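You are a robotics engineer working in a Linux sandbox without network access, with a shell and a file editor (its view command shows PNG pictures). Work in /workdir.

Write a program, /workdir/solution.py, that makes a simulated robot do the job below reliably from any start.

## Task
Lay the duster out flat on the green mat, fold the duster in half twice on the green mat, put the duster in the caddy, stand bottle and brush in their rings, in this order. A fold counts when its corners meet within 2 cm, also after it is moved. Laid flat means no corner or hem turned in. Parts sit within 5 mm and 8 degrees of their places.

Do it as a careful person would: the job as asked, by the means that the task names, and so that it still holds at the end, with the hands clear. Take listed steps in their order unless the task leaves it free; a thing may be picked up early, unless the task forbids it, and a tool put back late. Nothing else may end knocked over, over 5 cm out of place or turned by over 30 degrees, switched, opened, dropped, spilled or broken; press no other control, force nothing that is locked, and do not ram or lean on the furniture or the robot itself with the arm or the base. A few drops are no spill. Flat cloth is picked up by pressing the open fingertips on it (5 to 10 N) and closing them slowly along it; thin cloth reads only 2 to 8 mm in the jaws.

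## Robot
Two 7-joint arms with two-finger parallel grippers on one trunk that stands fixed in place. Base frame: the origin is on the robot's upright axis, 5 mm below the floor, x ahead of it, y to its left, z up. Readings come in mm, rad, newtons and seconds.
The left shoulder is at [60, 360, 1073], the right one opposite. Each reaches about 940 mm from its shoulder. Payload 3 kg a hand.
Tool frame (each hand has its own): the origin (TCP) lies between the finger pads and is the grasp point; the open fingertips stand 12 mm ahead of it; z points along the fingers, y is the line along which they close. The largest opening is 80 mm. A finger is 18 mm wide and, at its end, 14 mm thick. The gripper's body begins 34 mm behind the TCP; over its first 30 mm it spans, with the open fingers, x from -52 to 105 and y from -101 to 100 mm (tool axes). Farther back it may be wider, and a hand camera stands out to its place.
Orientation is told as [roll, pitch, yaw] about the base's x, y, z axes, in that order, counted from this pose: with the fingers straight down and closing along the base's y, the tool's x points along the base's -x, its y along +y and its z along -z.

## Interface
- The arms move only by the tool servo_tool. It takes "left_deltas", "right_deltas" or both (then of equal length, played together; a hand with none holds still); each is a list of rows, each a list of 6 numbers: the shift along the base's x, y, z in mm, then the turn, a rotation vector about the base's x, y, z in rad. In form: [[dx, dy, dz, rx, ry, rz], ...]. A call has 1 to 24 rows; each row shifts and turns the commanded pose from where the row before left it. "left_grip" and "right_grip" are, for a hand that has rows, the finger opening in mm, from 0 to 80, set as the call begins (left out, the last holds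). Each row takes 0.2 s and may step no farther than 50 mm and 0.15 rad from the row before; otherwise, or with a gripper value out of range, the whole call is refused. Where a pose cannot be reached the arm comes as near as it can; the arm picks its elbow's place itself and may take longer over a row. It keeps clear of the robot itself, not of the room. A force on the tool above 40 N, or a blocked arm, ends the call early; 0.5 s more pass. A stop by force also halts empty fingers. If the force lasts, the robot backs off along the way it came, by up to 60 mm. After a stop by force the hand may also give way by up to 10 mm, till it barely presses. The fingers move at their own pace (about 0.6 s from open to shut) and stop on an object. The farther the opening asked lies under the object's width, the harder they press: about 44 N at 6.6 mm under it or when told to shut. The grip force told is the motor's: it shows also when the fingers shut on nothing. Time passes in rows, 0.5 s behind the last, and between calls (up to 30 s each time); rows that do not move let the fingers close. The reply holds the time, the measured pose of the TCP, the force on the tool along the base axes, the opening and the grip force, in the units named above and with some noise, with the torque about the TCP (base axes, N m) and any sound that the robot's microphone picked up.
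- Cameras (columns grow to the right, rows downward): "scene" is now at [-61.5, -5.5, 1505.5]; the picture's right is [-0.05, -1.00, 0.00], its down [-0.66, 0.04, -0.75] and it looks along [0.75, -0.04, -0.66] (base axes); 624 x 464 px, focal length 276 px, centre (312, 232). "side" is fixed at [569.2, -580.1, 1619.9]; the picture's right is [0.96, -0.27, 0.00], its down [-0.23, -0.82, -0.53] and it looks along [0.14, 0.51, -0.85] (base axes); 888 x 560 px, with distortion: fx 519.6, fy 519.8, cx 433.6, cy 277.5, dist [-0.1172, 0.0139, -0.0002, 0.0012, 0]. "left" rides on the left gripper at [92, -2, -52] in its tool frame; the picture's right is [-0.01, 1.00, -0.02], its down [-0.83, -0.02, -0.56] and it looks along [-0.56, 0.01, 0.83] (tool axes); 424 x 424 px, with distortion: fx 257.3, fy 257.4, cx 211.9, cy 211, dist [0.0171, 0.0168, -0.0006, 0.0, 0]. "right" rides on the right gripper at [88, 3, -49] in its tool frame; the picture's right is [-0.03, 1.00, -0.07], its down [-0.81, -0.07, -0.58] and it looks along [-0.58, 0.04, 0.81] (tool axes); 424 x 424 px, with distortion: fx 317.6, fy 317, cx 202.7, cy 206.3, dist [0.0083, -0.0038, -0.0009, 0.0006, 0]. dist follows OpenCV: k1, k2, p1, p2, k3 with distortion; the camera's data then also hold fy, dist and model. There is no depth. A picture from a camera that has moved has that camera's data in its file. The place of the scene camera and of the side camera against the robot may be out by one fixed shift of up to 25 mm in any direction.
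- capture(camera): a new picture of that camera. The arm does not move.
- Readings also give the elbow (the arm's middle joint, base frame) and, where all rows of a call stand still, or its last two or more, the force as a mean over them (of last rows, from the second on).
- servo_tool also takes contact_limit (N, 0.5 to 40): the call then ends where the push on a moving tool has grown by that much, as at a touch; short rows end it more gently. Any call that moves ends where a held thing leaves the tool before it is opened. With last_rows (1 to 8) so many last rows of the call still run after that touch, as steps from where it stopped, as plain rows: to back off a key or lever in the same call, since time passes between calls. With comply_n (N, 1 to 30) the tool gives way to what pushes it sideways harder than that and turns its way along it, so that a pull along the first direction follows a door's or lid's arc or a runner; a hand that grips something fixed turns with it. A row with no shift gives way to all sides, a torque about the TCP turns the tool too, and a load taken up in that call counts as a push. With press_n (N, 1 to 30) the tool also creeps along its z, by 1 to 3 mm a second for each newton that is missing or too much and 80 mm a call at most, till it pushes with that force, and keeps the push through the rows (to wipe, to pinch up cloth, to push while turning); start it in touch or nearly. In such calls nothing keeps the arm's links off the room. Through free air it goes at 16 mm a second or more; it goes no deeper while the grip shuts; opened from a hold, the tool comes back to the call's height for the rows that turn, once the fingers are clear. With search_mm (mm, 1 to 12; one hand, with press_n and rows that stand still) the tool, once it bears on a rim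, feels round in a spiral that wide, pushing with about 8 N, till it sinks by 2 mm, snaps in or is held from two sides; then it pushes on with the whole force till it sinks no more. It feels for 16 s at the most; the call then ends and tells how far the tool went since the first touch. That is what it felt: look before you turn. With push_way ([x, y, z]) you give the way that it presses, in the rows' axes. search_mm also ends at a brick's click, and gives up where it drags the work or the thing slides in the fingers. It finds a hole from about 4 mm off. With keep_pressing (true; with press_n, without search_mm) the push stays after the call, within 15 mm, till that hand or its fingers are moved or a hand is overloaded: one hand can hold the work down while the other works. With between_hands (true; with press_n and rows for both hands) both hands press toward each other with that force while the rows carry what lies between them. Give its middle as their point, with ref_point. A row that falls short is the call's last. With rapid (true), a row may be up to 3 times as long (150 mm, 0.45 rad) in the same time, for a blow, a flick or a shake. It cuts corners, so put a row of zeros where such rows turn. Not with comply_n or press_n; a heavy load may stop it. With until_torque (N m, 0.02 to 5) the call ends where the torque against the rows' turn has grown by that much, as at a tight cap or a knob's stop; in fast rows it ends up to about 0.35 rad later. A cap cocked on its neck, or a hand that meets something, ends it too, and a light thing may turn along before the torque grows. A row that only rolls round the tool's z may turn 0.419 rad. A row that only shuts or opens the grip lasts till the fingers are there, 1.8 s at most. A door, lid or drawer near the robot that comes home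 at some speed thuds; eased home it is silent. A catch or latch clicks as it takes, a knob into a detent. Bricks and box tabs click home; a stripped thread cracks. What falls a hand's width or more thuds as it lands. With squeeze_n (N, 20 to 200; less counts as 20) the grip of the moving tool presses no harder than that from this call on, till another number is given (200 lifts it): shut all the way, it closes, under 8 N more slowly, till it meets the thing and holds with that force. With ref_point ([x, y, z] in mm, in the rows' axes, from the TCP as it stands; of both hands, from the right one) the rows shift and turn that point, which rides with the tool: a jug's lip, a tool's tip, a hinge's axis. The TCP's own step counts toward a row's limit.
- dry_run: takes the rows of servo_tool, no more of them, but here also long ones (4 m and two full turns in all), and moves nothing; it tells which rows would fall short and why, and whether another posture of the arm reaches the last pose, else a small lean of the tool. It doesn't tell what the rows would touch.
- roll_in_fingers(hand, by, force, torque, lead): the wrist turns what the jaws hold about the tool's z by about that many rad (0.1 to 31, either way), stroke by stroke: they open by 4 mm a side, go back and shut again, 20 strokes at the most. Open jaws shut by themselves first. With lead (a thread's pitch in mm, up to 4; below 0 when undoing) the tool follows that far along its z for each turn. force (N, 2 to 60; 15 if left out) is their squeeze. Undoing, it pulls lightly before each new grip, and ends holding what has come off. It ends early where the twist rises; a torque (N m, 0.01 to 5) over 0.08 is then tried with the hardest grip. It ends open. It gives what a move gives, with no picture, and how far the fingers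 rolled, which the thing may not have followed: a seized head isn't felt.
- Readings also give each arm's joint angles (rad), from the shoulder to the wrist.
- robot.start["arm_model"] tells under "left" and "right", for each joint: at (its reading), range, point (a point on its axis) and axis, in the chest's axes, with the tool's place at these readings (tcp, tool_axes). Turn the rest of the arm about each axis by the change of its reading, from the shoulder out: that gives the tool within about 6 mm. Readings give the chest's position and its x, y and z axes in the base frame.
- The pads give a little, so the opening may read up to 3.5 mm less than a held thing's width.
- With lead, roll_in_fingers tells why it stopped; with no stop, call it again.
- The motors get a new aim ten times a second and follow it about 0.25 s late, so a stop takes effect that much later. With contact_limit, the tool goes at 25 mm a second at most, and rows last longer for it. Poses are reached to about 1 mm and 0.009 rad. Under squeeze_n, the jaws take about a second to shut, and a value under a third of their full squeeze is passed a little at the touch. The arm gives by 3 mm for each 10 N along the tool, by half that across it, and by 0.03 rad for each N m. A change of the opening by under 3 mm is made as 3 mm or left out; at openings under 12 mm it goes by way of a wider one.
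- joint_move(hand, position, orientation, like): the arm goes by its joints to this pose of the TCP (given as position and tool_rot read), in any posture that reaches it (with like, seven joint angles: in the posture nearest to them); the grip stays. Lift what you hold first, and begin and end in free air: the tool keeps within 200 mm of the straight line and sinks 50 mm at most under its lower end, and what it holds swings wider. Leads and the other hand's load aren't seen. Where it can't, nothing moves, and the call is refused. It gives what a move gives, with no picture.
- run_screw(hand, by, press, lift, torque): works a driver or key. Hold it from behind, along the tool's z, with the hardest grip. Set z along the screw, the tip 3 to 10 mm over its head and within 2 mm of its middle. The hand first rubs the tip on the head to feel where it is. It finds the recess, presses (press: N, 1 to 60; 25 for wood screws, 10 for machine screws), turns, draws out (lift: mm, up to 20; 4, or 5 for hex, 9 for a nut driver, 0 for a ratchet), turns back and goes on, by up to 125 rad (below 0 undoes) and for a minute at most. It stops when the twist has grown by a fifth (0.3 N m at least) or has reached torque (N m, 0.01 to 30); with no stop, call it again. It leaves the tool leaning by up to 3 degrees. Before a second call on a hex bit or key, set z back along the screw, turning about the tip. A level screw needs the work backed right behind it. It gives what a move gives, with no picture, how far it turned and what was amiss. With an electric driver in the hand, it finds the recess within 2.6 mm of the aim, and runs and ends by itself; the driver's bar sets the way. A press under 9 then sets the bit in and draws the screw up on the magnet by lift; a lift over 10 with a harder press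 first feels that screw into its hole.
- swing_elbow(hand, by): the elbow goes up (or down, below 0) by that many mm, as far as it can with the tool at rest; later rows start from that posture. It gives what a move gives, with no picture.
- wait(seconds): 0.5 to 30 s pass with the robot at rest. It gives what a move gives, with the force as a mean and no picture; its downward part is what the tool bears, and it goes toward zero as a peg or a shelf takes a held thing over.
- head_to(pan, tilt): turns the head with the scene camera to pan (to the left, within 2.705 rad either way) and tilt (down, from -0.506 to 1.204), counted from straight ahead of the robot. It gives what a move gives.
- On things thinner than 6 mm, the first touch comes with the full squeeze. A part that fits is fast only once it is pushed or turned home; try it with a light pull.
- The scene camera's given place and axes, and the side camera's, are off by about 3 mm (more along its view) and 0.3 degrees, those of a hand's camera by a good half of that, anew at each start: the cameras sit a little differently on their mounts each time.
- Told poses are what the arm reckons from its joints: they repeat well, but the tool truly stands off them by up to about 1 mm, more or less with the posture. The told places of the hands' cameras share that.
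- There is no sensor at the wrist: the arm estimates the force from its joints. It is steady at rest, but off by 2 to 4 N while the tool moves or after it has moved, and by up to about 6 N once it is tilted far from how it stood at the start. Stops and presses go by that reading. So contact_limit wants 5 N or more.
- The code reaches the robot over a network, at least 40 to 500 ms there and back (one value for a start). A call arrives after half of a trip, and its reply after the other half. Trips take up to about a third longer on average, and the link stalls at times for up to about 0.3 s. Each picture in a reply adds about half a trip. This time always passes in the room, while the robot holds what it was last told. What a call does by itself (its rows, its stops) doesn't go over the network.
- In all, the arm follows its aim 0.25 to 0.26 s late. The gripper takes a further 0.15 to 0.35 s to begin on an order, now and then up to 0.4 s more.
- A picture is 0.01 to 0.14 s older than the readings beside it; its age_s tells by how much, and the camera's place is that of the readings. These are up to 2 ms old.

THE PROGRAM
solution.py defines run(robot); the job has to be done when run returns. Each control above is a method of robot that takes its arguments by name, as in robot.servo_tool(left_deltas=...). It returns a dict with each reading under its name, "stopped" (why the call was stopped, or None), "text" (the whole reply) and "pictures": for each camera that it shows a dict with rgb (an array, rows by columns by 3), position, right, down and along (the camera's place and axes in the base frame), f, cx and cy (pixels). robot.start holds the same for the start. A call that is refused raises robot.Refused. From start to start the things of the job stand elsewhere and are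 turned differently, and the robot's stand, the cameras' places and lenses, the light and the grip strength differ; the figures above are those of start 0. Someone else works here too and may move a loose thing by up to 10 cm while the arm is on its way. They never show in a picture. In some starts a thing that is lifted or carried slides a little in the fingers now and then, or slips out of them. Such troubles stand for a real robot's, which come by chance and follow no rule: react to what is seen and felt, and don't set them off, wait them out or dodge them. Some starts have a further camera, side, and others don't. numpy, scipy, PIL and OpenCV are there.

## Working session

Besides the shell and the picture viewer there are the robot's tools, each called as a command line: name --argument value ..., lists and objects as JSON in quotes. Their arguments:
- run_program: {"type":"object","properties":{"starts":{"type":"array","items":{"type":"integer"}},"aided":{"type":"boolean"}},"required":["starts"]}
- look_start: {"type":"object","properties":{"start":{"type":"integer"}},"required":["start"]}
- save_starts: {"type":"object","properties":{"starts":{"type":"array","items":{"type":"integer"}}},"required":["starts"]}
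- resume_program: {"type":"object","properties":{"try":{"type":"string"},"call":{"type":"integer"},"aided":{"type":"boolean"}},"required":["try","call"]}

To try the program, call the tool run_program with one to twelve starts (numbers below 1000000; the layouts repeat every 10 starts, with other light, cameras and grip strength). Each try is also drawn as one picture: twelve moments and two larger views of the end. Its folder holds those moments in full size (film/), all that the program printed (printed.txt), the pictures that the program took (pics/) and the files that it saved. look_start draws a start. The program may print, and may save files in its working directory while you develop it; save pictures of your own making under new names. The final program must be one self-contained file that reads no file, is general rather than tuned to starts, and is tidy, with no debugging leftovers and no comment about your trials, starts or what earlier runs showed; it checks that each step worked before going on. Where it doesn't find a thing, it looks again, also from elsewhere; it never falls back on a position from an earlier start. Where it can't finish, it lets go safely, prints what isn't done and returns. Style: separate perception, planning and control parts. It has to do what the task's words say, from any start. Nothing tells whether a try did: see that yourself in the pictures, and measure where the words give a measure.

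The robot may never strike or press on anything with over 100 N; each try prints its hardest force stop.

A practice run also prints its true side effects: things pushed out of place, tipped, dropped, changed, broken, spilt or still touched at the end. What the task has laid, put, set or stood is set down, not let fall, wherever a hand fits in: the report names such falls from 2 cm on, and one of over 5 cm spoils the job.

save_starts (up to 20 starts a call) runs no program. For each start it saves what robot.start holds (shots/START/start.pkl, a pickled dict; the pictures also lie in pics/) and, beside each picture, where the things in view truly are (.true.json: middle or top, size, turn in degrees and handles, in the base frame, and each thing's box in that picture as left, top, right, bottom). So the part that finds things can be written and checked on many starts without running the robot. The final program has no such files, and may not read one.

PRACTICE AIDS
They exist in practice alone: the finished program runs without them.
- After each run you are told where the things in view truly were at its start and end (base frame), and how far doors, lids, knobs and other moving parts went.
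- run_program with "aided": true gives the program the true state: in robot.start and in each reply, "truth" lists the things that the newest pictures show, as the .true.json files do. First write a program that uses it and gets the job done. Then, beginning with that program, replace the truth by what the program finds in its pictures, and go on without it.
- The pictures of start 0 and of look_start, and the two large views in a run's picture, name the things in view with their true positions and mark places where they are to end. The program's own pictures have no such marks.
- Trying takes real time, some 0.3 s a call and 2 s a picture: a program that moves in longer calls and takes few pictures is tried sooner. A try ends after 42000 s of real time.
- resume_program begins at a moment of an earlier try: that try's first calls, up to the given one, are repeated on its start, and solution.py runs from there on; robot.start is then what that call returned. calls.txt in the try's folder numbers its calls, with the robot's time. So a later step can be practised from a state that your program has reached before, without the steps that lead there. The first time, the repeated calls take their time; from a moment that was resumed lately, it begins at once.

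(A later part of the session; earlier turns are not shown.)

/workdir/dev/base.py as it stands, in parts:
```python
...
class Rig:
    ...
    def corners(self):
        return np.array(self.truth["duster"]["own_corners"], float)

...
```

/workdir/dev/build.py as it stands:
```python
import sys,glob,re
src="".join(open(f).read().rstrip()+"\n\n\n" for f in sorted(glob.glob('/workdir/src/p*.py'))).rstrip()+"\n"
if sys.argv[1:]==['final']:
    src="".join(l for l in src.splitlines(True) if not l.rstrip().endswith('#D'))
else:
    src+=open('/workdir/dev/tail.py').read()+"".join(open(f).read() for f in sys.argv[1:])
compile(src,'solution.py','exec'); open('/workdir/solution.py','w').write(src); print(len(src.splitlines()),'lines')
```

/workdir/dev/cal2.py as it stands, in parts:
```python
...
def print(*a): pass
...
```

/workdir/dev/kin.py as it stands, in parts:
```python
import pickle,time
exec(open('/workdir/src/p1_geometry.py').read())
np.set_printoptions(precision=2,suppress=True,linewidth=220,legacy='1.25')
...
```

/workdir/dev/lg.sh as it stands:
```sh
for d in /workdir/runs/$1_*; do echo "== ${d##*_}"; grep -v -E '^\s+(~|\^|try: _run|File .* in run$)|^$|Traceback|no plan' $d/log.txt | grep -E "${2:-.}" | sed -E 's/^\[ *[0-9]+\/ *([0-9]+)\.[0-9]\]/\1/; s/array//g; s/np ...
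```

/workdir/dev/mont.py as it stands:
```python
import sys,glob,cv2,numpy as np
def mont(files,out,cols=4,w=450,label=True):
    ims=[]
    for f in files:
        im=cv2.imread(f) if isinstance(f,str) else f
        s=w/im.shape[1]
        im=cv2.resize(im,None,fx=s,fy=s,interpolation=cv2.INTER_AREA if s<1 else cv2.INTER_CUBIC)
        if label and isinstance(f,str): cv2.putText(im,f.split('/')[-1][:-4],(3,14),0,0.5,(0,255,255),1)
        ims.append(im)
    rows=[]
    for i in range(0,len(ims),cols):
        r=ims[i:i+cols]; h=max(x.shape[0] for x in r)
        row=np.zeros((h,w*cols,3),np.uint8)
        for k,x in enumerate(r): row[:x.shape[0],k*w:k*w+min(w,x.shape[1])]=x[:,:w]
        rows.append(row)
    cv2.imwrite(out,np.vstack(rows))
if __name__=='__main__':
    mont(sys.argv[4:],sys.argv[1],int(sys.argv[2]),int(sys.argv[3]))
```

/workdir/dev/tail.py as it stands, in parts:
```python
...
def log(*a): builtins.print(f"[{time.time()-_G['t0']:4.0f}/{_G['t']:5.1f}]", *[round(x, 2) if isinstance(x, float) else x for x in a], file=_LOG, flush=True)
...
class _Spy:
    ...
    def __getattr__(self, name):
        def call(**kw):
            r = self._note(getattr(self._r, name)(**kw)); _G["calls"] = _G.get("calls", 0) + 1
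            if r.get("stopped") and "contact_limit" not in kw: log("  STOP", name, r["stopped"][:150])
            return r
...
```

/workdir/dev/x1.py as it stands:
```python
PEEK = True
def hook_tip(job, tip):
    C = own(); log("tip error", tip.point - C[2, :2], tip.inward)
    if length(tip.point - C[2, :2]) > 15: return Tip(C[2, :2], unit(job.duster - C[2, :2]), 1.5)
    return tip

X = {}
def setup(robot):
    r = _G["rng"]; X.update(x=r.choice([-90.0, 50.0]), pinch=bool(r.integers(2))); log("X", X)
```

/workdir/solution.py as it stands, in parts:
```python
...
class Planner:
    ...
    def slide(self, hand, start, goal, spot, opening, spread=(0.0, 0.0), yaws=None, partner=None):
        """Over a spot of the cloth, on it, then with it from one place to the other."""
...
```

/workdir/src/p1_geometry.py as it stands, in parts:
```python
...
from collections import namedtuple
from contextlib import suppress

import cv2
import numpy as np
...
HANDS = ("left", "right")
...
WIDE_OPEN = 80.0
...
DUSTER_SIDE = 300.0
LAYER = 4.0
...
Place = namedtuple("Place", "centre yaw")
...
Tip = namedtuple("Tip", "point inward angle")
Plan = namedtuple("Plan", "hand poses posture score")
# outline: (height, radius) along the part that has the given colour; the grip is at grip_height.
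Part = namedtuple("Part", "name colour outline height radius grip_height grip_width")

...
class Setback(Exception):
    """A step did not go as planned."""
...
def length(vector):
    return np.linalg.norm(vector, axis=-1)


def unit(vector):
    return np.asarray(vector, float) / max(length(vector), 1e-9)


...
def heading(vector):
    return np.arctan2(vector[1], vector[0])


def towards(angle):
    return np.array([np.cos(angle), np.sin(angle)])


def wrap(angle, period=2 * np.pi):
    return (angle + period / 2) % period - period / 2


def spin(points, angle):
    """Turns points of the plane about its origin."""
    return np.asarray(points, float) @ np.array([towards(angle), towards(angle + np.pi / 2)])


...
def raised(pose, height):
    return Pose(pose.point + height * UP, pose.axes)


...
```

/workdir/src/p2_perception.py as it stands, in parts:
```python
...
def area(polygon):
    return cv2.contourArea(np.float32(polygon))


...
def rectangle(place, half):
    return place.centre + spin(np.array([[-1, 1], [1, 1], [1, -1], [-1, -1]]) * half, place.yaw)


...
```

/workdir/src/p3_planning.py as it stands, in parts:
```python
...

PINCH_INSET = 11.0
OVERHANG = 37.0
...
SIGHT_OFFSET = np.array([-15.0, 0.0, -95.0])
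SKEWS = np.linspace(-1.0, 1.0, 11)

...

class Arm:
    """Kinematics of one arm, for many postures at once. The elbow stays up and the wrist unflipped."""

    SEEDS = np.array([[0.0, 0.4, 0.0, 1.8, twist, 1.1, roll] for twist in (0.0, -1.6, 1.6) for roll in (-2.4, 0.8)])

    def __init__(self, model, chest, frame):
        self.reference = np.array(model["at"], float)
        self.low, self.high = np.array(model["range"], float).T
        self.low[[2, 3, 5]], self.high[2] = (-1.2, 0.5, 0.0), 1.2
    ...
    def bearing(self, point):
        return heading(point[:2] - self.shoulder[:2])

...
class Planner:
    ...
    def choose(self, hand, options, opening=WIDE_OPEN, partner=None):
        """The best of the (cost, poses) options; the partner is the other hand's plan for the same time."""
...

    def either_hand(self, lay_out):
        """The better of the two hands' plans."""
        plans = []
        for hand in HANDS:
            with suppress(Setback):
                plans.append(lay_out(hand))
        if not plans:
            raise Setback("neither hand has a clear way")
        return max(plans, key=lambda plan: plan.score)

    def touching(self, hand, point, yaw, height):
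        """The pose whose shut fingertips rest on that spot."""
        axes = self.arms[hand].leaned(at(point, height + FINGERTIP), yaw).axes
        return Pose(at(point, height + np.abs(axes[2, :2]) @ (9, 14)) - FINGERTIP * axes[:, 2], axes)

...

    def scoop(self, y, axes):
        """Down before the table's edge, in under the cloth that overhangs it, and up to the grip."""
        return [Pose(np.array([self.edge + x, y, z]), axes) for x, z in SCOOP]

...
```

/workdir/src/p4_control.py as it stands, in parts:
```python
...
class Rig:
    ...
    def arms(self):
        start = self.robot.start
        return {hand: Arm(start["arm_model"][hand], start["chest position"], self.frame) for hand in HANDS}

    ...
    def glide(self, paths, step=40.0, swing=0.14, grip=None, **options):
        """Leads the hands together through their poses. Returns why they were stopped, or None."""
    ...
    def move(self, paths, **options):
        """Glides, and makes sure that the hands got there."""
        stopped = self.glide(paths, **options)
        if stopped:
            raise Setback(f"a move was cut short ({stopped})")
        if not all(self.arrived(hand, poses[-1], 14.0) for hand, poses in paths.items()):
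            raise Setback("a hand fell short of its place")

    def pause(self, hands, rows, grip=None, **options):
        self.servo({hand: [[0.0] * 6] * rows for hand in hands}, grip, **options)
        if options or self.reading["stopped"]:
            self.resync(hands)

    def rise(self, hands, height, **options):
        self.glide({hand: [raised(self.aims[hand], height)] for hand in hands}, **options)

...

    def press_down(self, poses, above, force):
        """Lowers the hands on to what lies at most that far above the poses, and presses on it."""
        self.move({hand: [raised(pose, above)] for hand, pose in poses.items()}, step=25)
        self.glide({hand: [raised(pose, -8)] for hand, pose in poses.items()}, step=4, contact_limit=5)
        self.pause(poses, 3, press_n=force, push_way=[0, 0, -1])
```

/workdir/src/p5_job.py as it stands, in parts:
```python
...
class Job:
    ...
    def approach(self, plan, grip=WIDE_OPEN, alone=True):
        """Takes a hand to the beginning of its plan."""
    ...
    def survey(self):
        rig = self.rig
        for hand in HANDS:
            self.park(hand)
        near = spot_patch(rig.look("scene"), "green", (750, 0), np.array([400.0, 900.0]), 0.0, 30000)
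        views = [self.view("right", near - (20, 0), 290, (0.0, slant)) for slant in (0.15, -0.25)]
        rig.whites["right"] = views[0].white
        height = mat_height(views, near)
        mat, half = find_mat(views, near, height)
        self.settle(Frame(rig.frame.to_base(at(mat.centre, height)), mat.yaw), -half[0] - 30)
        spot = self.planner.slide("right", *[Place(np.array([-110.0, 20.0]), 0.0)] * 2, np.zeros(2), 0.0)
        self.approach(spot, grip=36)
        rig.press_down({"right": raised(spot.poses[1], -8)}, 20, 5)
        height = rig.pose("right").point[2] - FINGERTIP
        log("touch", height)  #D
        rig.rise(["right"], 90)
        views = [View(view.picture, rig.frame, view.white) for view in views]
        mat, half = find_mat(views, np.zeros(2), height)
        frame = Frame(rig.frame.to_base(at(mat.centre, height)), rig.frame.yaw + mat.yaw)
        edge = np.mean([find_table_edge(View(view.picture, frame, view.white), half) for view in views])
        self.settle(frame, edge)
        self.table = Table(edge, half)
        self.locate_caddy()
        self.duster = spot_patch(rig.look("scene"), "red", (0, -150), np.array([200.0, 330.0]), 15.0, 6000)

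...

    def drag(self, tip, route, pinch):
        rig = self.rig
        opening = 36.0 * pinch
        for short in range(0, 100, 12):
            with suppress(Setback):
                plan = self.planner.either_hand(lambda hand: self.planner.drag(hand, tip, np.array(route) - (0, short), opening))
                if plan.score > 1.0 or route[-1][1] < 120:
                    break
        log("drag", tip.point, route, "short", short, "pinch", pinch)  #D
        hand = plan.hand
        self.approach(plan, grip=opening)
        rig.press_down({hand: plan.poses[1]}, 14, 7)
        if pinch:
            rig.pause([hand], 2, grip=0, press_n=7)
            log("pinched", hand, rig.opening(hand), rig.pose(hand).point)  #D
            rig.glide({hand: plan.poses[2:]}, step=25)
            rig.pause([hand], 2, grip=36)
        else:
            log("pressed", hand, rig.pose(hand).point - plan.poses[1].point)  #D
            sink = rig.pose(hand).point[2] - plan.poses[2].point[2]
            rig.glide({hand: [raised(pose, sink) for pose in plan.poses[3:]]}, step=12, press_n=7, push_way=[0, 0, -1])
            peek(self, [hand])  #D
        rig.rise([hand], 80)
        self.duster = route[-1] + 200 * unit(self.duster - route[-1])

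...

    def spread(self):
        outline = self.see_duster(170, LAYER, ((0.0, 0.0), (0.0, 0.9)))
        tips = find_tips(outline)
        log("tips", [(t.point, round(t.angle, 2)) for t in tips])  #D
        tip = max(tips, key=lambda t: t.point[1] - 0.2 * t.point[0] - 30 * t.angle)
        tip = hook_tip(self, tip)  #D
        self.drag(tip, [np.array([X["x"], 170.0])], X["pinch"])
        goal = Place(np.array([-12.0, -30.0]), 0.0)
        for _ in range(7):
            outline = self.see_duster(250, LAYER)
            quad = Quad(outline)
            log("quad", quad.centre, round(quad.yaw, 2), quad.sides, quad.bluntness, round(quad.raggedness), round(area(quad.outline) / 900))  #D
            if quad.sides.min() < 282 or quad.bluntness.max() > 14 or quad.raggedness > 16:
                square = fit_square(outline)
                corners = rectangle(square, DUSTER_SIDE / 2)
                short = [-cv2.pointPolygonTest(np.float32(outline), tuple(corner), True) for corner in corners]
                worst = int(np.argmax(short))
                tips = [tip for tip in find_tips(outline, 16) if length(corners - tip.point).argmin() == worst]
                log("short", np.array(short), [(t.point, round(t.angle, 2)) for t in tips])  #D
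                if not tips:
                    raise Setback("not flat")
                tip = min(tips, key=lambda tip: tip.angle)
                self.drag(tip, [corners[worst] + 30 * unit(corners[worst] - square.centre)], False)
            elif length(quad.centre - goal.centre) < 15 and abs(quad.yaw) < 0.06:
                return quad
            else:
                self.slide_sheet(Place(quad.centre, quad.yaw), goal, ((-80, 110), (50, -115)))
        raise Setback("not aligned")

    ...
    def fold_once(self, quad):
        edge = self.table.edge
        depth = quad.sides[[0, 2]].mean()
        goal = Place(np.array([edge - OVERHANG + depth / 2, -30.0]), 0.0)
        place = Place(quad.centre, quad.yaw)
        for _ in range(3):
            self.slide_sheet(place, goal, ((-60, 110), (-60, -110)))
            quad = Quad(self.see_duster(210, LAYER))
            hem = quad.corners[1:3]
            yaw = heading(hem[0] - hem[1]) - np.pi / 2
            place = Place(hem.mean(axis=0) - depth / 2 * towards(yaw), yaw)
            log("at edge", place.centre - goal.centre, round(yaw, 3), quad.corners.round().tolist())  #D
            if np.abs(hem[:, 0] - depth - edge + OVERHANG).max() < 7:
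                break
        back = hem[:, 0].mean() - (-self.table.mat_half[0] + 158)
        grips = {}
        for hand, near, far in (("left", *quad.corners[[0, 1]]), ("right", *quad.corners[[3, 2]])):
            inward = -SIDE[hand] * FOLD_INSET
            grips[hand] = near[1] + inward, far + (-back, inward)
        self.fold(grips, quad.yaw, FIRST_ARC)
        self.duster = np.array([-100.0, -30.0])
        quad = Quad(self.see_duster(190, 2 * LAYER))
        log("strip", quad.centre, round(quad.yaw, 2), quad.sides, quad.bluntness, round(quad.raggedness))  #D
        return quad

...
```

View /workdir/tmp/a.png

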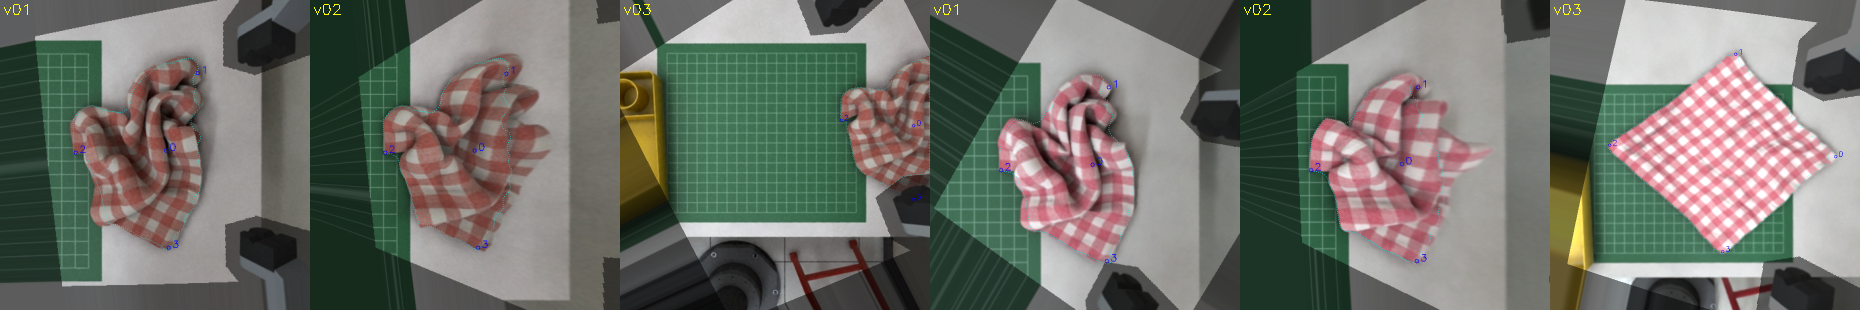

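```bash
cd /workdir && python - <<'E'
s=open('src/p3_planning.py').read()
a=s.index("    def either_hand"); b=s.index("    def touching")
s=s[:a]+s[b:]
s=s.replace('''class Arm:''','''def best_plan(lay_out, choices, good_enough=np.inf):
    """The best of the plans that lay_out makes for the choices, or the first that is good enough."""
    plans = []
    for choice in choices:
        with suppress(Setback):
            plans.append(lay_out(choice))
            if plans[-1].score >= good_enough:
                break
    if not plans:
        raise Setback("no hand has a clear way")
    return max(plans, key=lambda plan: plan.score)


class Arm:''',1)
a=s.index("    def drag("); b=s.index("    def scoop")
s=s[:a]+'''    def stroke(self, hand, spots, turns, yaws, opening=0.0, partner=None):
        """Over the first spot, then on the cloth at each spot, turned that far from one of the (cost, yaw) options."""
        options = []
        for cost, yaw in yaws:
            poses = [self.touching(hand, spot, yaw + angle, LAYER) for spot, angle in zip(spots, turns)]
            twist = abs(wrap(yaw + np.mean(turns) - self.arms[hand].bearing(spots[0])))
            lean = max(1 + pose.axes[2, 2] for pose in poses)
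            options.append((cost + 0.05 * twist + lean, [raised(poses[0], 80)] + poses))
        return self.choose(hand, options, opening, partner)

    def tug(self, tip, goal):
        """Shut fingers draw the tip to the goal, or as near to it as they can."""
        start = tip.point + TIP_INSET * tip.inward
        yaws = [(0.25 * np.sin(yaw) ** 2, heading(tip.inward) + yaw) for yaw in COMPASS]

        def lay_out(choice):
            short, hand = choice
            return self.stroke(hand, np.linspace(start, goal - short * unit(goal - start), 6), np.zeros(6), yaws)

        return best_plan(lay_out, product(np.arange(0, 0.6 * length(goal - start), 10), HANDS[::-1]), 0.9)

    def shift(self, hand, start, goal, offset, yaws, opening=0.0, partner=None):
        """A hand at that offset from the cloth's middle goes with it from one place to the other."""
        shares = np.linspace(0, 1, 4 + int(abs(goal.yaw - start.yaw) / 0.5))
        turns = shares * (goal.yaw - start.yaw)
        spots = [start.centre + share * (goal.centre - start.centre) + spin(offset, angle) * (1 + SPREAD * share)
                 for share, angle in zip(shares, turns)]
        return self.stroke(hand, spots, turns, [(0.0, start.yaw + yaw) for yaw in yaws], opening, partner)

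    def shift_sheet(self, start, goal):
        """Both hands move the single layer, far apart and towards its leading side so that it does not buckle."""
        lead = spin((goal.centre - start.centre) * (0.7, 0.0), -start.yaw).clip(-55, 55)

        def lay_out(choice):
            radius, angle = choice
            across = radius * towards(np.pi / 2 + angle - (start.yaw + goal.yaw) / 2)
            left, right = (spin((lead + side * across).clip(-122, 122), start.yaw) for side in (1, -1))
            first = self.shift("left", start, goal, left, COMPASS)
            second = self.shift("right", start, goal, right, COMPASS, partner=first)
            return Pair(first, second, min(first.score, second.score))

        return best_plan(lay_out, product((125, 105), (0.2, 0.0, 0.5, -0.3, 0.8)), 0.9)

'''+s[b:]
s=s.replace("PINCH_INSET = 11.0","TIP_INSET = 11.0\nSPREAD = 0.04").replace("SKEWS = np","COMPASS = np.arange(16) * np.pi / 8\nSKEWS = np")
open('src/p3_planning.py','w').write(s)
s=open('src/p1_geometry.py').read()
s=s.replace("from contextlib import suppress\n","from contextlib import suppress\nfrom itertools import product\n").replace('''posture score")
''','''posture score")
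Pair = namedtuple("Pair", "left right score")
''')
open('src/p1_geometry.py','w').write(s)
s=open('src/p5_job.py').read()
a=s.index("    def drag("); b=s.index("    def spread")
s=s[:a]+'''    def stroke(self, plans, opening, above, force, step):
        rig = self.rig
        for plan in plans:
            self.approach(plan, grip=opening, alone=len(plans) == 1)
        rig.press_down({plan.hand: plan.poses[1] for plan in plans}, above, force)
        log("pressed", [round(rig.pose(plan.hand).point[2] - plan.poses[1].point[2], 1) for plan in plans])  #D
        paths = {plan.hand: [raised(pose, rig.pose(plan.hand).point[2] - plan.poses[1].point[2])
                             for pose in plan.poses[2:]] for plan in plans}
        rig.glide(paths, step=step, swing=0.1, press_n=force, push_way=[0, 0, -1])
        rig.rise(paths, 80)

    def tug(self, tip, goal):
        plan = self.planner.tug(tip, goal)
        log("tug", plan.hand, tip.point, plan.poses[-1].point)  #D
        self.stroke([plan], 0.0, 14, 7, 12)
        self.duster = goal + 200 * unit(self.duster - goal)

    def slide_sheet(self, start, goal):
        pair = self.planner.shift_sheet(start, Place(start.centre + 1.05 * (goal.centre - start.centre), start.yaw + 1.05 * (goal.yaw - start.yaw)))
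        self.stroke([pair.right, pair.left], 0.0, 10, 6, 12)
        self.duster = goal.centre

    def slide_pack(self, start, goal):
        plan = self.planner.shift("right", start, goal, np.zeros(2), (0.0, np.pi), WIDE_OPEN)
        self.stroke([plan], WIDE_OPEN, 30, 5, 8)
        self.duster = goal.centre

'''+s[b:]
s=s.replace('''self.drag(tip, [np.array([X["x"], 170.0])], X["pinch"])''','''self.tug(tip, np.array([X["x"], 170.0]))''')
s=s.replace('''self.drag(tip, [corners[worst] + 30 * unit(corners[worst] - square.centre)], False)''','''self.tug(tip, corners[worst] + 30 * unit(corners[worst] - square.centre))''')
s=s.replace('''                self.slide_sheet(Place(quad.centre, quad.yaw), goal, ((-80, 110), (50, -115)))''','''                self.slide_sheet(Place(quad.centre, wrap(quad.yaw - 0.3, np.pi / 2) + 0.3), goal)''')
s=s.replace("self.slide_sheet(place, goal, ((-60, 110), (-60, -110)))","self.slide_sheet(place, goal)")
open('src/p5_job.py','w').write(s)
s=open('dev/x1.py').read()
s=s.replace("x=r.choice([-90.0, 50.0]), pinch=bool(r.integers(2))","x=r.choice([0.0, 60.0])")
open('dev/x1.py','w').write(s)
E
python dev/build.py dev/x1.py
```

```text
1130 lines
```

run_program --starts '[48,47]' --aided true

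```text
start 48: the program ran to its end; ended at 12 s after 8 calls; force stops 0; side effects: none; picture: runs/024_start48/film.png
truly, at the start (base frame, mm): duster middle [813.0, -329.0, 762.0], its own corners [[803.0, -354.0, 745.0], [920.0, -368.0, 745.0], [783.0, -219.0, 746.0], [662.0, -387.0, 747.0]], 35% lying open; green mat top [752.0, -72.0, 742.0], turned -85.0 degrees; caddy top [723.0, 235.0, 746.0], turned -83.0 degrees; caddy middle [763.0, 240.0, 762.0], turned -83.0 degrees; shelf cleaner bottle middle [771.0, 434.0, 813.0], turned -61.0 degrees; round shelf brush middle [642.0, 387.0, 790.0], turned -78.0 degrees
truly, at the end (base frame, mm): duster middle [813.0, -329.0, 762.0], its own corners [[803.0, -354.0, 745.0], [920.0, -368.0, 745.0], [783.0, -219.0, 746.0], [662.0, -387.0, 747.0]], 35% lying open; green mat top [752.0, -72.0, 742.0], turned -85.0 degrees; caddy top [723.0, 235.0, 746.0], turned -83.0 degrees; caddy middle [763.0, 240.0, 762.0], turned -83.0 degrees; shelf cleaner bottle middle [771.0, 434.0, 813.0], turned -61.0 degrees; round shelf brush middle [642.0, 387.0, 790.0], turned -78.0 degrees

start 47: the program ran to its end; ended at 12 s after 8 calls; force stops 0; side effects: none; picture: runs/024_start47/film.png
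truly, at the start (base frame, mm): duster middle [817.0, -388.0, 759.0], its own corners [[807.0, -412.0, 742.0], [927.0, -447.0, 742.0], [790.0, -278.0, 744.0], [664.0, -430.0, 744.0]], 35% lying open; green mat top [762.0, -110.0, 740.0], turned -84.0 degrees; caddy top [655.0, 175.0, 743.0], turned -81.0 degrees; caddy middle [694.0, 181.0, 759.0], turned -81.0 degrees; shelf cleaner bottle middle [783.0, 353.0, 810.0], turned -99.0 degrees; round shelf brush middle [634.0, 378.0, 787.0], turned -112.0 degrees
truly, at the end (base frame, mm): duster middle [817.0, -388.0, 759.0], its own corners [[807.0, -412.0, 742.0], [927.0, -447.0, 742.0], [790.0, -278.0, 744.0], [664.0, -430.0, 744.0]], 35% lying open; green mat top [762.0, -110.0, 740.0], turned -84.0 degrees; caddy top [655.0, 175.0, 743.0], turned -81.0 degrees; caddy middle [694.0, 181.0, 759.0], turned -81.0 degrees; shelf cleaner bottle middle [783.0, 353.0, 810.0], turned -99.0 degrees; round shelf brush middle [634.0, 378.0, 787.0], turned -112.0 degrees
```

```bash
cd /workdir && sh dev/lg.sh 024 | grep -v tips;  python dev/mont.py tmp/a.png 7 270 $(ls runs/024_*/v*.png | grep -v 'v0[12]')
```

```text
== start47
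0 X {'x': 0.0}
 job.survey()
 File "solution.py",line 899,in survey
 spot = self.planner.slide("right",*[Place(np.([-110.0,20.0]),0.0)] * 2,np.zeros(2),0.0)
AttributeError: 'Planner' object has no attribute 'slide'
11 END calls 8
== start48
0 X {'x': 60.0}
 job.survey()
 File "solution.py",line 899,in survey
 spot = self.planner.slide("right",*[Place(np.([-110.0,20.0]),0.0)] * 2,np.zeros(2),0.0)
AttributeError: 'Planner' object has no attribute 'slide'
11 END calls 8ls: cannot access 'runs/024_*/v*.png': No such file or directory
Traceback (most recent call last):
  File "/workdir/dev/mont.py", line 18, in <module>
    mont(sys.argv[4:],sys.argv[1],int(sys.argv[2]),int(sys.argv[3]))
    ~~~~^^^^^^^^^^^^^^^^^^^^^^^^^^^^^^^^^^^^^^^^^^^^^^^^^^^^^^^^^^^^
  File "/workdir/dev/mont.py", line 16, in mont
    cv2.imwrite(out,np.vstack(rows))
                    ~~~~~~~~~^^^^^^
ValueError: need at least one array to concatenate
```

```bash
cd /workdir && python - <<'E'
s=open('src/p5_job.py').read()
s=s.replace('''self.planner.slide("right", *[Place(np.array([-110.0, 20.0]), 0.0)] * 2, np.zeros(2), 0.0)''','''self.planner.stroke("right", [np.array([-110.0, 20.0])], [0.0], [(0.0, 0.0)])''')
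open('src/p5_job.py','w').write(s)
s=open('dev/build.py').read()
s+='''
import ast,builtins,symtable
G={}; import os; os.chdir('/workdir/tmp'); exec(compile(src,'solution.py','exec'),G)
def walk(t):
    for y in t.get_symbols():
        if y.is_global() and y.is_referenced() and y.get_name() not in G and not hasattr(builtins,y.get_name()): print('UNDEFINED',t.get_name(),y.get_name())
    for c in t.get_children(): walk(c)
walk(symtable.symtable(src,'s','exec'))
tree=ast.parse(src); attrs={}
for c in [n for n in tree.body if isinstance(n,ast.ClassDef)]:
    attrs[c.name]=set(dir(G[c.name]))|{n.attr for n in ast.walk(c) if isinstance(n,ast.Attribute) and isinstance(n.ctx,ast.Store)}
for c in tree.body:
    for n in ast.walk(c):
        if isinstance(n,ast.Attribute):
            o=ast.unparse(n.value).split('.')[-1]; k={'rig':'Rig','planner':'Planner','job':'Job','chart':'Chart','quad':'Quad','self':getattr(c,'name',None)}.get(o)
            if k in attrs and n.attr not in attrs[k] and k!='_Spy': print('NO ATTR',n.lineno,ast.unparse(n))
'''
open('dev/build.py','w').write(s)
E
python dev/build.py dev/x1.py
```

```text
1130 lines
UNDEFINED top angle
UNDEFINED top height
UNDEFINED top radius
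```

run_program --starts '[48,47]' --aided true

```text
start 48: the program ran to its end; ended at 73 s after 35 calls; force stops 0; side effects: none; picture: runs/025_start48/film.png
truly, at the start (base frame, mm): duster middle [813.0, -329.0, 762.0], its own corners [[803.0, -354.0, 745.0], [920.0, -368.0, 745.0], [783.0, -219.0, 746.0], [662.0, -387.0, 747.0]], 35% lying open; green mat top [752.0, -72.0, 742.0], turned -85.0 degrees; caddy top [723.0, 235.0, 746.0], turned -83.0 degrees; caddy middle [763.0, 240.0, 762.0], turned -83.0 degrees; shelf cleaner bottle middle [771.0, 434.0, 813.0], turned -61.0 degrees; round shelf brush middle [642.0, 387.0, 790.0], turned -78.0 degrees
truly, at the end (base frame, mm): duster middle [814.0, -165.0, 747.0], its own corners [[850.0, -370.0, 745.0], [1004.0, -178.0, 745.0], [811.0, 63.0, 748.0], [618.0, -176.0, 747.0]], 85% lying open; green mat top [752.0, -72.0, 742.0], turned -85.0 degrees; caddy top [723.0, 235.0, 746.0], turned -83.0 degrees; caddy middle [763.0, 240.0, 762.0], turned -83.0 degrees; shelf cleaner bottle middle [771.0, 434.0, 813.0], turned -61.0 degrees; round shelf brush middle [642.0, 387.0, 790.0], turned -78.0 degrees

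start 47: the program ran to its end; ended at 59 s after 33 calls; force stops 1, the hardest at 40 N; side effects: none; picture: runs/025_start47/film.png
truly, at the start (base frame, mm): duster middle [817.0, -388.0, 759.0], its own corners [[807.0, -412.0, 742.0], [927.0, -447.0, 742.0], [790.0, -278.0, 744.0], [664.0, -430.0, 744.0]], 35% lying open; green mat top [762.0, -110.0, 740.0], turned -84.0 degrees; caddy top [655.0, 175.0, 743.0], turned -81.0 degrees; caddy middle [694.0, 181.0, 759.0], turned -81.0 degrees; shelf cleaner bottle middle [783.0, 353.0, 810.0], turned -99.0 degrees; round shelf brush middle [634.0, 378.0, 787.0], turned -112.0 degrees
truly, at the end (base frame, mm): duster middle [805.0, -148.0, 746.0], its own corners [[874.0, -358.0, 742.0], [950.0, -159.0, 743.0], [745.0, 67.0, 748.0], [612.0, -203.0, 744.0]], 82% lying open; green mat top [762.0, -110.0, 740.0], turned -84.0 degrees; caddy top [655.0, 175.0, 743.0], turned -81.0 degrees; caddy middle [694.0, 181.0, 759.0], turned -81.0 degrees; shelf cleaner bottle middle [783.0, 353.0, 810.0], turned -99.0 degrees; round shelf brush middle [634.0, 378.0, 787.0], turned -112.0 degrees
```

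```bash
cd /workdir && sh dev/lg.sh 025 | grep -v tips;  python dev/mont.py tmp/a.png 7 270 $(ls runs/025_*/v*.png | grep -v 'v0[12]')
```

```text
== start47
0 X {'x': 0.0}
21 touch 3.9
41 TRUE v2 [[10,-304,2],[126,-352,2],[8,-169,4],[-134,-307,4]] open 0.35 top 59
41 tip error [-0.3 1.7] [0.6 -0.8]
41 tug right [7.4 -167.7] [-1.3 169.4 17.8]
47 pressed [-0.5]
58 TRUE v3 [[83,-258,2],[179,-68,3],[0,179,8],[-161,-76,4]] open 0.82 top 28
58 quad [33.2 -49.4] -0.65 [306.2 245.7 314.3 334.1] [14.3 14.9 17.2 9.2] 13 95
58 short [3.2 62. 4.8 15.4] [(([190.5,-61.4]),2.02)]
 job.fold_twice(job.fold_once(job.spread()))
 File "solution.py",line 987,in spread
 self.tug(tip,corners[worst] + 30 * unit(corners[worst] - square.centre))
 File "solution.py",line 950,in tug
 plan = self.planner.tug(tip,goal)
 File "solution.py",line 671,in tug
 return best_plan(lay_out,product(np.arange(0,0.6 * length(goal - start),10),HANDS[::-1]),0.9)
 File "solution.py",line 495,in best_plan
 raise Setback("no hand has a clear way")
<run_path>.Setback: no hand has a clear way
58 END calls 33
== start48
0 X {'x': 60.0}
20 touch 7.3
40 TRUE v2 [[23,-284,3],[138,-308,3],[15,-148,4],[-121,-305,5]] open 0.35 top 64
40 tip error [-1.2 1.2] [0.6 -0.8]
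40 tug right [13.5 -146.8] [51.2 137.8 21.7]
55 pressed [-1.1]
72 TRUE v3 [[68,-304,3],[238,-127,3],[67,130,6],[-146,-91,5]] open 0.85 top 32
72 quad [47.6 -94.3] -0.83 [309.5 260.3 279.8 326.6] [4.4 0.8 1.8 9. ] 18 96
72 short [-5.9 31.2 7.5 12.4] [(([235.5,-130.7]),1.71)]
 job.fold_twice(job.fold_once(job.spread()))
 File "solution.py",line 987,in spread
 self.tug(tip,corners[worst] + 30 * unit(corners[worst] - square.centre))
 File "solution.py",line 950,in tug
 plan = self.planner.tug(tip,goal)
 File "solution.py",line 671,in tug
 return best_plan(lay_out,product(np.arange(0,0.6 * length(goal - start),10),HANDS[::-1]),0.9)
 File "solution.py",line 495,in best_plan
 raise Setback("no hand has a clear way")
<run_path>.Setback: no hand has a clear way
72 END calls 35
```

View /workdir/tmp/a.png

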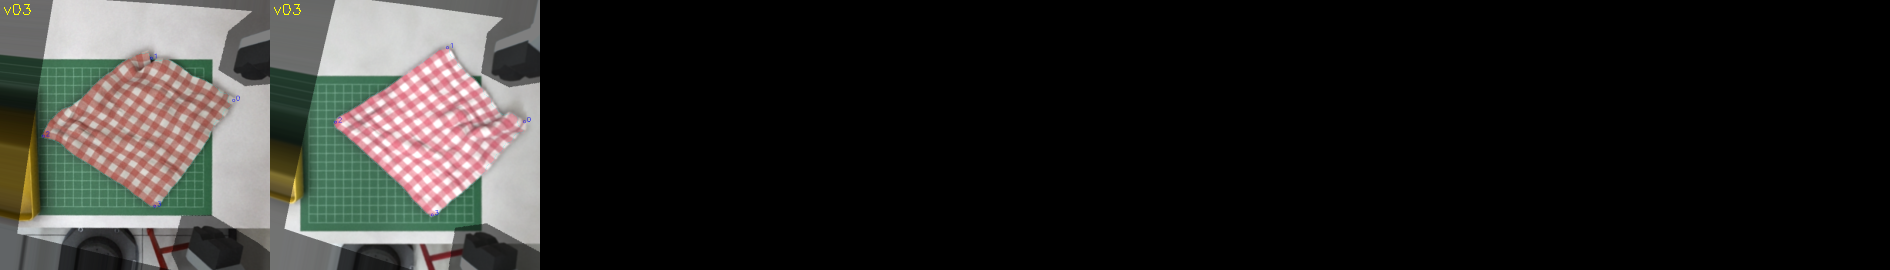

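```bash
cd /workdir && cat runs/025_start47/calls.txt | tr '\n' ';' | cut -c1-1200; cat runs/025_start47/printed.txt
```

```text
1 2.4 s servo_tool;2 4.2 s servo_tool;3 4.3 s capture;4 4.6 s capture;5 9.6 s servo_tool;6 9.7 s capture;7 12.4 s servo_tool;8 12.5 s capture;9 17.6 s servo_tool;10 18.8 s servo_tool;11 20.4 s servo_tool;12 21.6 s servo_tool;13 22.8 s servo_tool;14 26.3 s servo_tool;15 26.4 s capture;16 26.6 s capture;17 30.2 s servo_tool;18 30.3 s capture;19 30.9 s capture;20 34.5 s servo_tool;21 38.2 s servo_tool;22 38.3 s capture;23 41.1 s servo_tool;24 41.2 s capture;25 43.4 s servo_tool;26 44.8 s servo_tool;27 46.7 s servo_tool;28 47.9 s servo_tool;29 53.3 s servo_tool;30 55.1 s servo_tool;31 56.3 s servo_tool;32 58.9 s servo_tool;33 58.9 s capture;
```

```bash
cd /workdir && python - <<'E'
s=open('src/p4_control.py').read()
a=s.index("    def press_down")
s=s[:a]+'''    def press_down(self, poses, above, force):
        """Lowers the hands on to what lies at most that far above the poses, and presses on it."""
        self.move({hand: [raised(pose, above)] for hand, pose in poses.items()}, step=25)
        self.glide({hand: [pose] for hand, pose in poses.items()}, step=2.5, contact_limit=5)
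        self.pause(poses, 3, press_n=force, push_way=[0, 0, -1])
'''
open('src/p4_control.py','w').write(s)
s=open('src/p5_job.py').read()
s=s.replace('''                corners = rectangle(square, DUSTER_SIDE / 2)
''','''                if area(outline) > 0.72 * DUSTER_SIDE ** 2 and (abs(square.yaw) > 0.3 or square.centre[0] > -20):
                    self.slide_sheet(Place(square.centre, wrap(square.yaw - 0.4, np.pi / 2) + 0.4), Place(np.array([-55.0, -30.0]), 0.0))
                    continue
                corners = rectangle(square, DUSTER_SIDE / 2)
''').replace("wrap(quad.yaw - 0.3, np.pi / 2) + 0.3","wrap(quad.yaw - 0.4, np.pi / 2) + 0.4")
s=s.replace("corners[worst] + 30 * unit(corners[worst] - square.centre))","corners[worst] + 15 * unit(corners[worst] - square.centre) + 15 * unit(corners[worst] - tip.point))")
open('src/p5_job.py','w').write(s)
s=open('dev/tail.py').read()
s=s.replace('''if r.get("stopped") and "contact_limit" not in kw:''','''if r.get("stopped") and ("contact_limit" not in kw or "40" in r["stopped"]):''')
open('dev/tail.py','w').write(s)
s=open('dev/build.py').read()
s=s.replace("if y.is_global() and","if t.get_name()!='top' and y.is_global() and")
open('dev/build.py','w').write(s)
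E
python dev/build.py dev/x1.py
```

```text
1133 lines
```

run_program --starts '[48,47]' --aided true

```text
start 48: the program ran to its end; ended at 90 s after 40 calls; force stops 0; side effects: none; picture: runs/026_start48/film.png
truly, at the start (base frame, mm): duster middle [813.0, -329.0, 762.0], its own corners [[803.0, -354.0, 745.0], [920.0, -368.0, 745.0], [783.0, -219.0, 746.0], [662.0, -387.0, 747.0]], 35% lying open; green mat top [752.0, -72.0, 742.0], turned -85.0 degrees; caddy top [723.0, 235.0, 746.0], turned -83.0 degrees; caddy middle [763.0, 240.0, 762.0], turned -83.0 degrees; shelf cleaner bottle middle [771.0, 434.0, 813.0], turned -61.0 degrees; round shelf brush middle [642.0, 387.0, 790.0], turned -78.0 degrees
truly, at the end (base frame, mm): duster middle [816.0, -153.0, 747.0], its own corners [[841.0, -374.0, 745.0], [941.0, -199.0, 748.0], [809.0, 76.0, 747.0], [622.0, -170.0, 747.0]], 79% lying open; green mat top [752.0, -72.0, 742.0], turned -85.0 degrees; caddy top [723.0, 235.0, 746.0], turned -83.0 degrees; caddy middle [763.0, 240.0, 762.0], turned -83.0 degrees; shelf cleaner bottle middle [771.0, 434.0, 813.0], turned -61.0 degrees; round shelf brush middle [642.0, 387.0, 790.0], turned -78.0 degrees

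start 47: the program ran to its end; ended at 321 s after 141 calls; force stops 0; side effects: none; picture: runs/026_start47/film.png
truly, at the start (base frame, mm): duster middle [817.0, -388.0, 759.0], its own corners [[807.0, -412.0, 742.0], [927.0, -447.0, 742.0], [790.0, -278.0, 744.0], [664.0, -430.0, 744.0]], 35% lying open; green mat top [762.0, -110.0, 740.0], turned -84.0 degrees; caddy top [655.0, 175.0, 743.0], turned -81.0 degrees; caddy middle [694.0, 181.0, 759.0], turned -81.0 degrees; shelf cleaner bottle middle [783.0, 353.0, 810.0], turned -99.0 degrees; round shelf brush middle [634.0, 378.0, 787.0], turned -112.0 degrees
truly, at the end (base frame, mm): duster middle [738.0, -188.0, 750.0], its own corners [[797.0, -302.0, 742.0], [811.0, -33.0, 743.0], [571.0, -228.0, 749.0], [619.0, -167.0, 759.0]], 51% lying open; green mat top [762.0, -110.0, 740.0], turned -84.0 degrees; caddy top [655.0, 175.0, 743.0], turned -81.0 degrees; caddy middle [694.0, 181.0, 759.0], turned -81.0 degrees; shelf cleaner bottle middle [783.0, 353.0, 810.0], turned -99.0 degrees; round shelf brush middle [634.0, 378.0, 787.0], turned -112.0 degrees
```

```bash
cd /workdir && sh dev/lg.sh 026 | grep -v -E 'tip|touch|v2 ';  python dev/mont.py tmp/a.png 7 270 $(ls runs/026_*/v*.png | grep -v 'v0[12]')
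```

```text
== start47
0 X {'x': 0.0}
41 tug right [8.7 -167.5] [-0.6 159.5 17.5]
55 pressed [-0.5]
71 TRUE v3 [[85,-264,1],[180,-75,2],[-2,169,8],[-160,-85,3]] open 0.83 top 28
71 quad [34.1 -56.8] -0.65 [306.1 243.9 312.8 334. ] [15.2 15.6 16.3 9.3] 14 94
90 pressed [-0.1,-1.0]
105 TRUE v4 [[-207,-188,1],[101,-170,1],[95,135,9],[-186,120,3]] open 0.93 top 20
105 quad [-77.2 -30.6] 0.03 [378.3 305.5 363.8 311.9] [77.9 7.2 4.6 0.6] 71 107
105 short [5.4 5.9 7.7 -12. ] [(([104.,-175.]),2.03)]
105 tug right [104. -175.] [131.2 -171.9 21.8]
118 pressed [-1.9]
130 TRUE v5 [[-169,-211,1],[144,-174,2],[104,139,8],[-192,101,3]] open 0.98 top 16
130 quad [-28.5 -37.4] 0.1 [311. 317.9 319.1 318.7] [5.3 3.9 2.2 9.9] 7 111
143 pressed [-0.2,-1.0]
157 TRUE v6 [[-163,-190,1],[146,-181,1],[129,131,8],[-163,122,3]] open 0.95 top 18
157 quad [-15. -28.6] 0.01 [305.7 321.4 317.3 321.5] [6. 2.8 3. 5. ] 5 111
169 pressed [-0.6,-0.9]
179 TRUE v7 [[-229,-183,-26],[65,-193,1],[66,122,8],[-238,126,-15]] open 0.95 top 14
179 at edge [5.5 -8.3] -0.02 [[-233.0,133.0],[72.0,119.0],[67.0,-200.0],[-226.0,-191.0]]
191 pressed [-0.5,-1.1]
199 TRUE v8 [[-227,-178,-27],[61,-184,2],[53,128,7],[-243,129,-20]] open 0.93 top 14
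199 at edge [-3.5 -5.8] 0.01 [[-239.0,141.0],[58.0,126.0],[63.0,-194.0],[-223.0,-181.0]]
199 fold plan left 122.65 [-24.6 108.5] [-2.3 0. -9.7] 2.89
199 fold plan right -163.24 [-20.4 -175.8] [-3.8 -3.9 -8.4] 2.92
216 TRUE peek [[-227,-178,-27],[61,-184,2],[53,128,7],[-245,127,-5]] open 0.93 top 14
218 scooped [3.4,0.0]
218 TRUE peek [[-225,-179,-17],[61,-184,1],[53,128,7],[-223,126,23]] open 0.92 top 30
226 TRUE peek [[-220,-101,-44],[28,-131,1],[-43,178,7],[-52,112,44]] open 0.61 top 54 ('32',[-9,-65,37])
238 TRUE v9 [[-220,-100,-43],[28,-131,1],[-43,178,8],[-36,103,42]] open 0.61 top 42 ('32',[7,-74,34])
238 strip [-98.8 4.7] 0.05 [114.4 324.4 278. 330.6] [4. 4.3 8.2 0.4] 17
246 pressed [4.3]
256 TRUE v10 [[-227,-161,-16],[40,-107,1],[-207,71,8],[-134,51,19]] open 0.51 top 52 ('32',[73,-20,11])
256 at edge [-87. -76.6] -0.11 [[-204.0,93.0],[72.0,-72.0],[-82.0,-198.0],[-268.0,-177.0]]
266 pressed [2.4]
276 TRUE v11 [[-146,-101,1],[107,1,1],[-177,116,8],[-102,112,20]] open 0.5 top 52 ('32',[75,-4,12])
276 at edge [25.1 99.6] -1.02 [[-164.0,146.0],[135.0,13.0],[-76.0,-175.0],[-189.0,8.0]]
284 pressed [6.8]
293 TRUE v12 [[12,-194,1],[54,72,2],[-205,-97,8],[-151,-41,18]] open 0.51 top 50 ('32',[54,56,10])
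293 at edge [3.4 4. ] -0.05 [[-223.0,-77.0],[56.0,100.0],[116.0,-188.0],[-115.0,-177.0]]
293 fold plan right -127.46 [-40.5 49.9] [-4.1 -2. -8.9] 2.79
302 TRUE peek [[12,-194,1],[54,72,2],[-205,-97,8],[-151,-41,18]] open 0.51 top 50 ('32',[54,56,10])
304 scooped [0.0]
304 TRUE peek [[12,-194,1],[54,72,2],[-205,-97,8],[-151,-41,18]] open 0.51 top 50 ('32',[54,56,10])
312 TRUE peek [[12,-194,1],[54,72,2],[-205,-97,8],[-151,-41,18]] open 0.51 top 50 ('32',[54,56,10])
321 TRUE v13 [[12,-194,1],[54,72,2],[-205,-97,8],[-151,-41,18]] open 0.51 top 50 ('32',[54,56,10])
321 stack [-29.1 -79.4] 0.71 [302.2 203. 180.3 239.7] [14.4 27.6 8. 47.9] 74
321 END calls 141
== start48
0 X {'x': 60.0}
42 tug right [15.5 -147. ] [52.1 147.5 22.1]
57 pressed [-0.8]
75 TRUE v3 [[59,-308,3],[174,-142,6],[67,143,5],[-141,-85,5]] open 0.79 top 27
75 quad [46.8 -88.7] -0.83 [306.7 233. 301.6 331.9] [12. 17.5 9.4 4.4] 15 90
88 posture left [0.3 0.9 0.4 1.2 -0.3 1. 0.5] [0.7 1.1 -0.1 1. 0.1 1. 0.4] [35.3 82.2 72.4]
 job.fold_twice(job.fold_once(job.spread()))
 File "solution.py",line 980,in spread
 self.slide_sheet(Place(square.centre,wrap(square.yaw - 0.4,np.pi / 2) + 0.4),Place(np.([-55.0,-30.0]),0.0))
 File "solution.py",line 957,in slide_sheet
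 self.stroke([pair.right,pair.left],0.0,10,6,12)
 File "solution.py",line 941,in stroke
 self.approach(plan,grip=opening,alone=len(plans) == 1)
 File "solution.py",line 875,in approach
 rig.take_posture(hand,raised(plan.poses[0],max(0.0,260 - plan.poses[0].point[2])),plan.posture)
 File "solution.py",line 836,in take_posture
 self.reading = self.robot.joint_move(
 hand=hand,position=self.frame.to_base(pose.point).tolist(),like=posture.tolist(),
 orientation=Rotation.from_matrix(self.frame.axes @ pose.axes @ FINGERS_DOWN).as_euler("xyz").tolist())
 File "solution.py",line 1109,in call
 r = self._note(getattr(self._r,name)(**kw)); _G["calls"] = _G.get("calls",0) + 1
Refused: it found no way there; nothing moved
89 END calls 39
```

View /workdir/tmp/a.png

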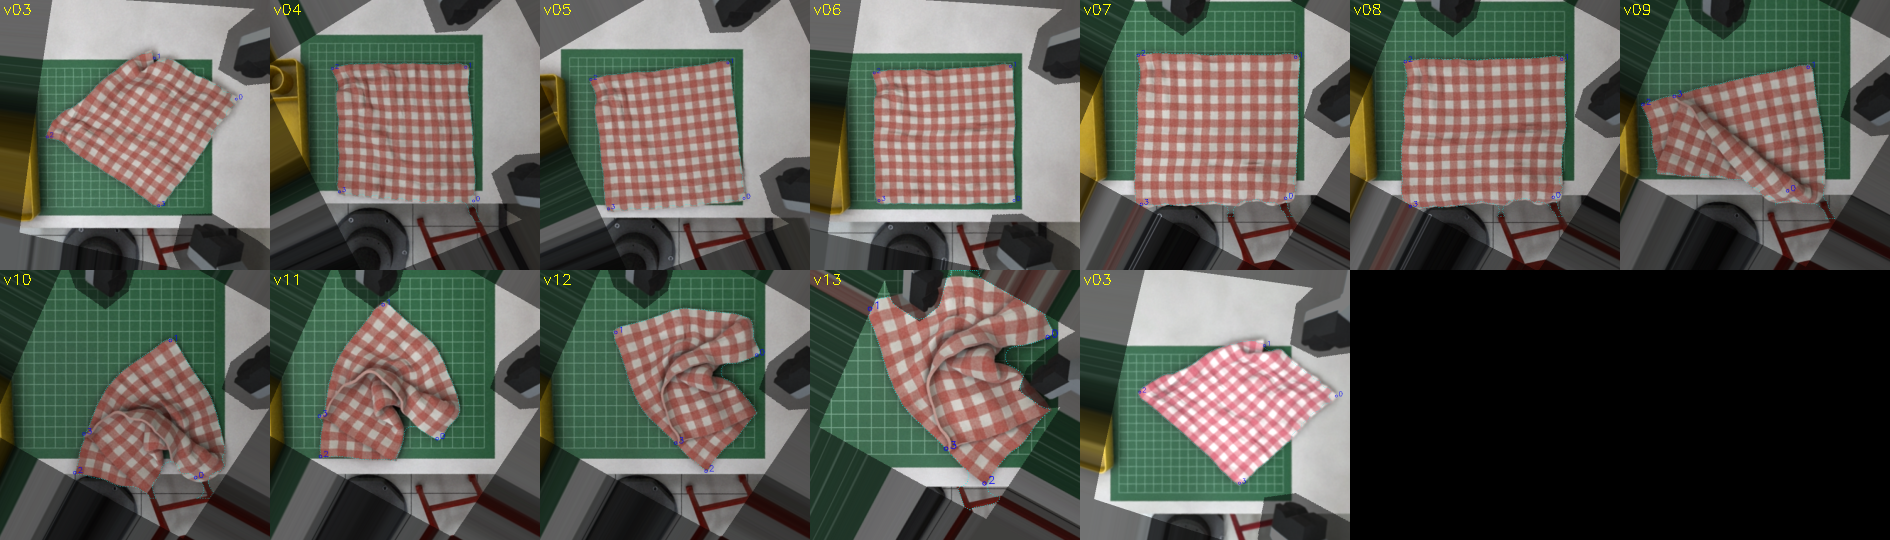

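```bash
cd /workdir && tail -n 5 runs/026_start48/calls.txt; cat > solution.py <<'E'
def run(robot):
    print("\n".join(l for l in robot.start["text"].split("\n") if not any(k in l for k in ("moment","force","chest","head","width"))))
E
```

```text
35 75.1 s capture
36 81.1 s servo_tool
37 84.7 s servo_tool
38 88.8 s servo_tool
39 89.6 s servo_tool
```

resume_program --try "026_start48" --call 38

```text
start 48: the program ran to its end; ended at 89 s after 0 calls; force stops 0; side effects: none; picture: runs/027_start48/film.png
truly, at the start (base frame, mm): duster middle [813.0, -329.0, 762.0], its own corners [[803.0, -354.0, 745.0], [920.0, -368.0, 745.0], [783.0, -219.0, 746.0], [662.0, -387.0, 747.0]], 35% lying open; green mat top [752.0, -72.0, 742.0], turned -85.0 degrees; caddy top [723.0, 235.0, 746.0], turned -83.0 degrees; caddy middle [763.0, 240.0, 762.0], turned -83.0 degrees; shelf cleaner bottle middle [771.0, 434.0, 813.0], turned -61.0 degrees; round shelf brush middle [642.0, 387.0, 790.0], turned -78.0 degrees
truly, at the end (base frame, mm): duster middle [816.0, -153.0, 747.0], its own corners [[841.0, -374.0, 745.0], [941.0, -199.0, 748.0], [809.0, 76.0, 747.0], [622.0, -170.0, 747.0]], 79% lying open; green mat top [752.0, -72.0, 742.0], turned -85.0 degrees; caddy top [723.0, 235.0, 746.0], turned -83.0 degrees; caddy middle [763.0, 240.0, 762.0], turned -83.0 degrees; shelf cleaner bottle middle [771.0, 434.0, 813.0], turned -61.0 degrees; round shelf brush middle [642.0, 387.0, 790.0], turned -78.0 degrees
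time_s: 88.8
left_position: [705.3, -48.3, 911.6]
left_tool_rot: [-0.066, -0.031, -0.208]
left_joint angles: [0.267, 0.876, 0.428, 1.239, -0.316, 1.042, 0.489]
left_elbow: [332.1, 249.9, 1218.1]
left hand out of reach, approached as far as the arm can: row 17 (row 17: the arm would meet the other arm; short by 29.0 mm and 0.017 rad)
right_position: [844.3, -231.0, 840.1]
right_tool_rot: [-0.063, 0.049, 2.468]
right_joint angles: [-0.016, 1.082, 0.309, 1.021, -0.312, 0.998, -2.185]
right_elbow: [375.8, -339.8, 1152.0]
left joints allow a turn about the tool's z of: [2.269, 0.0]
```

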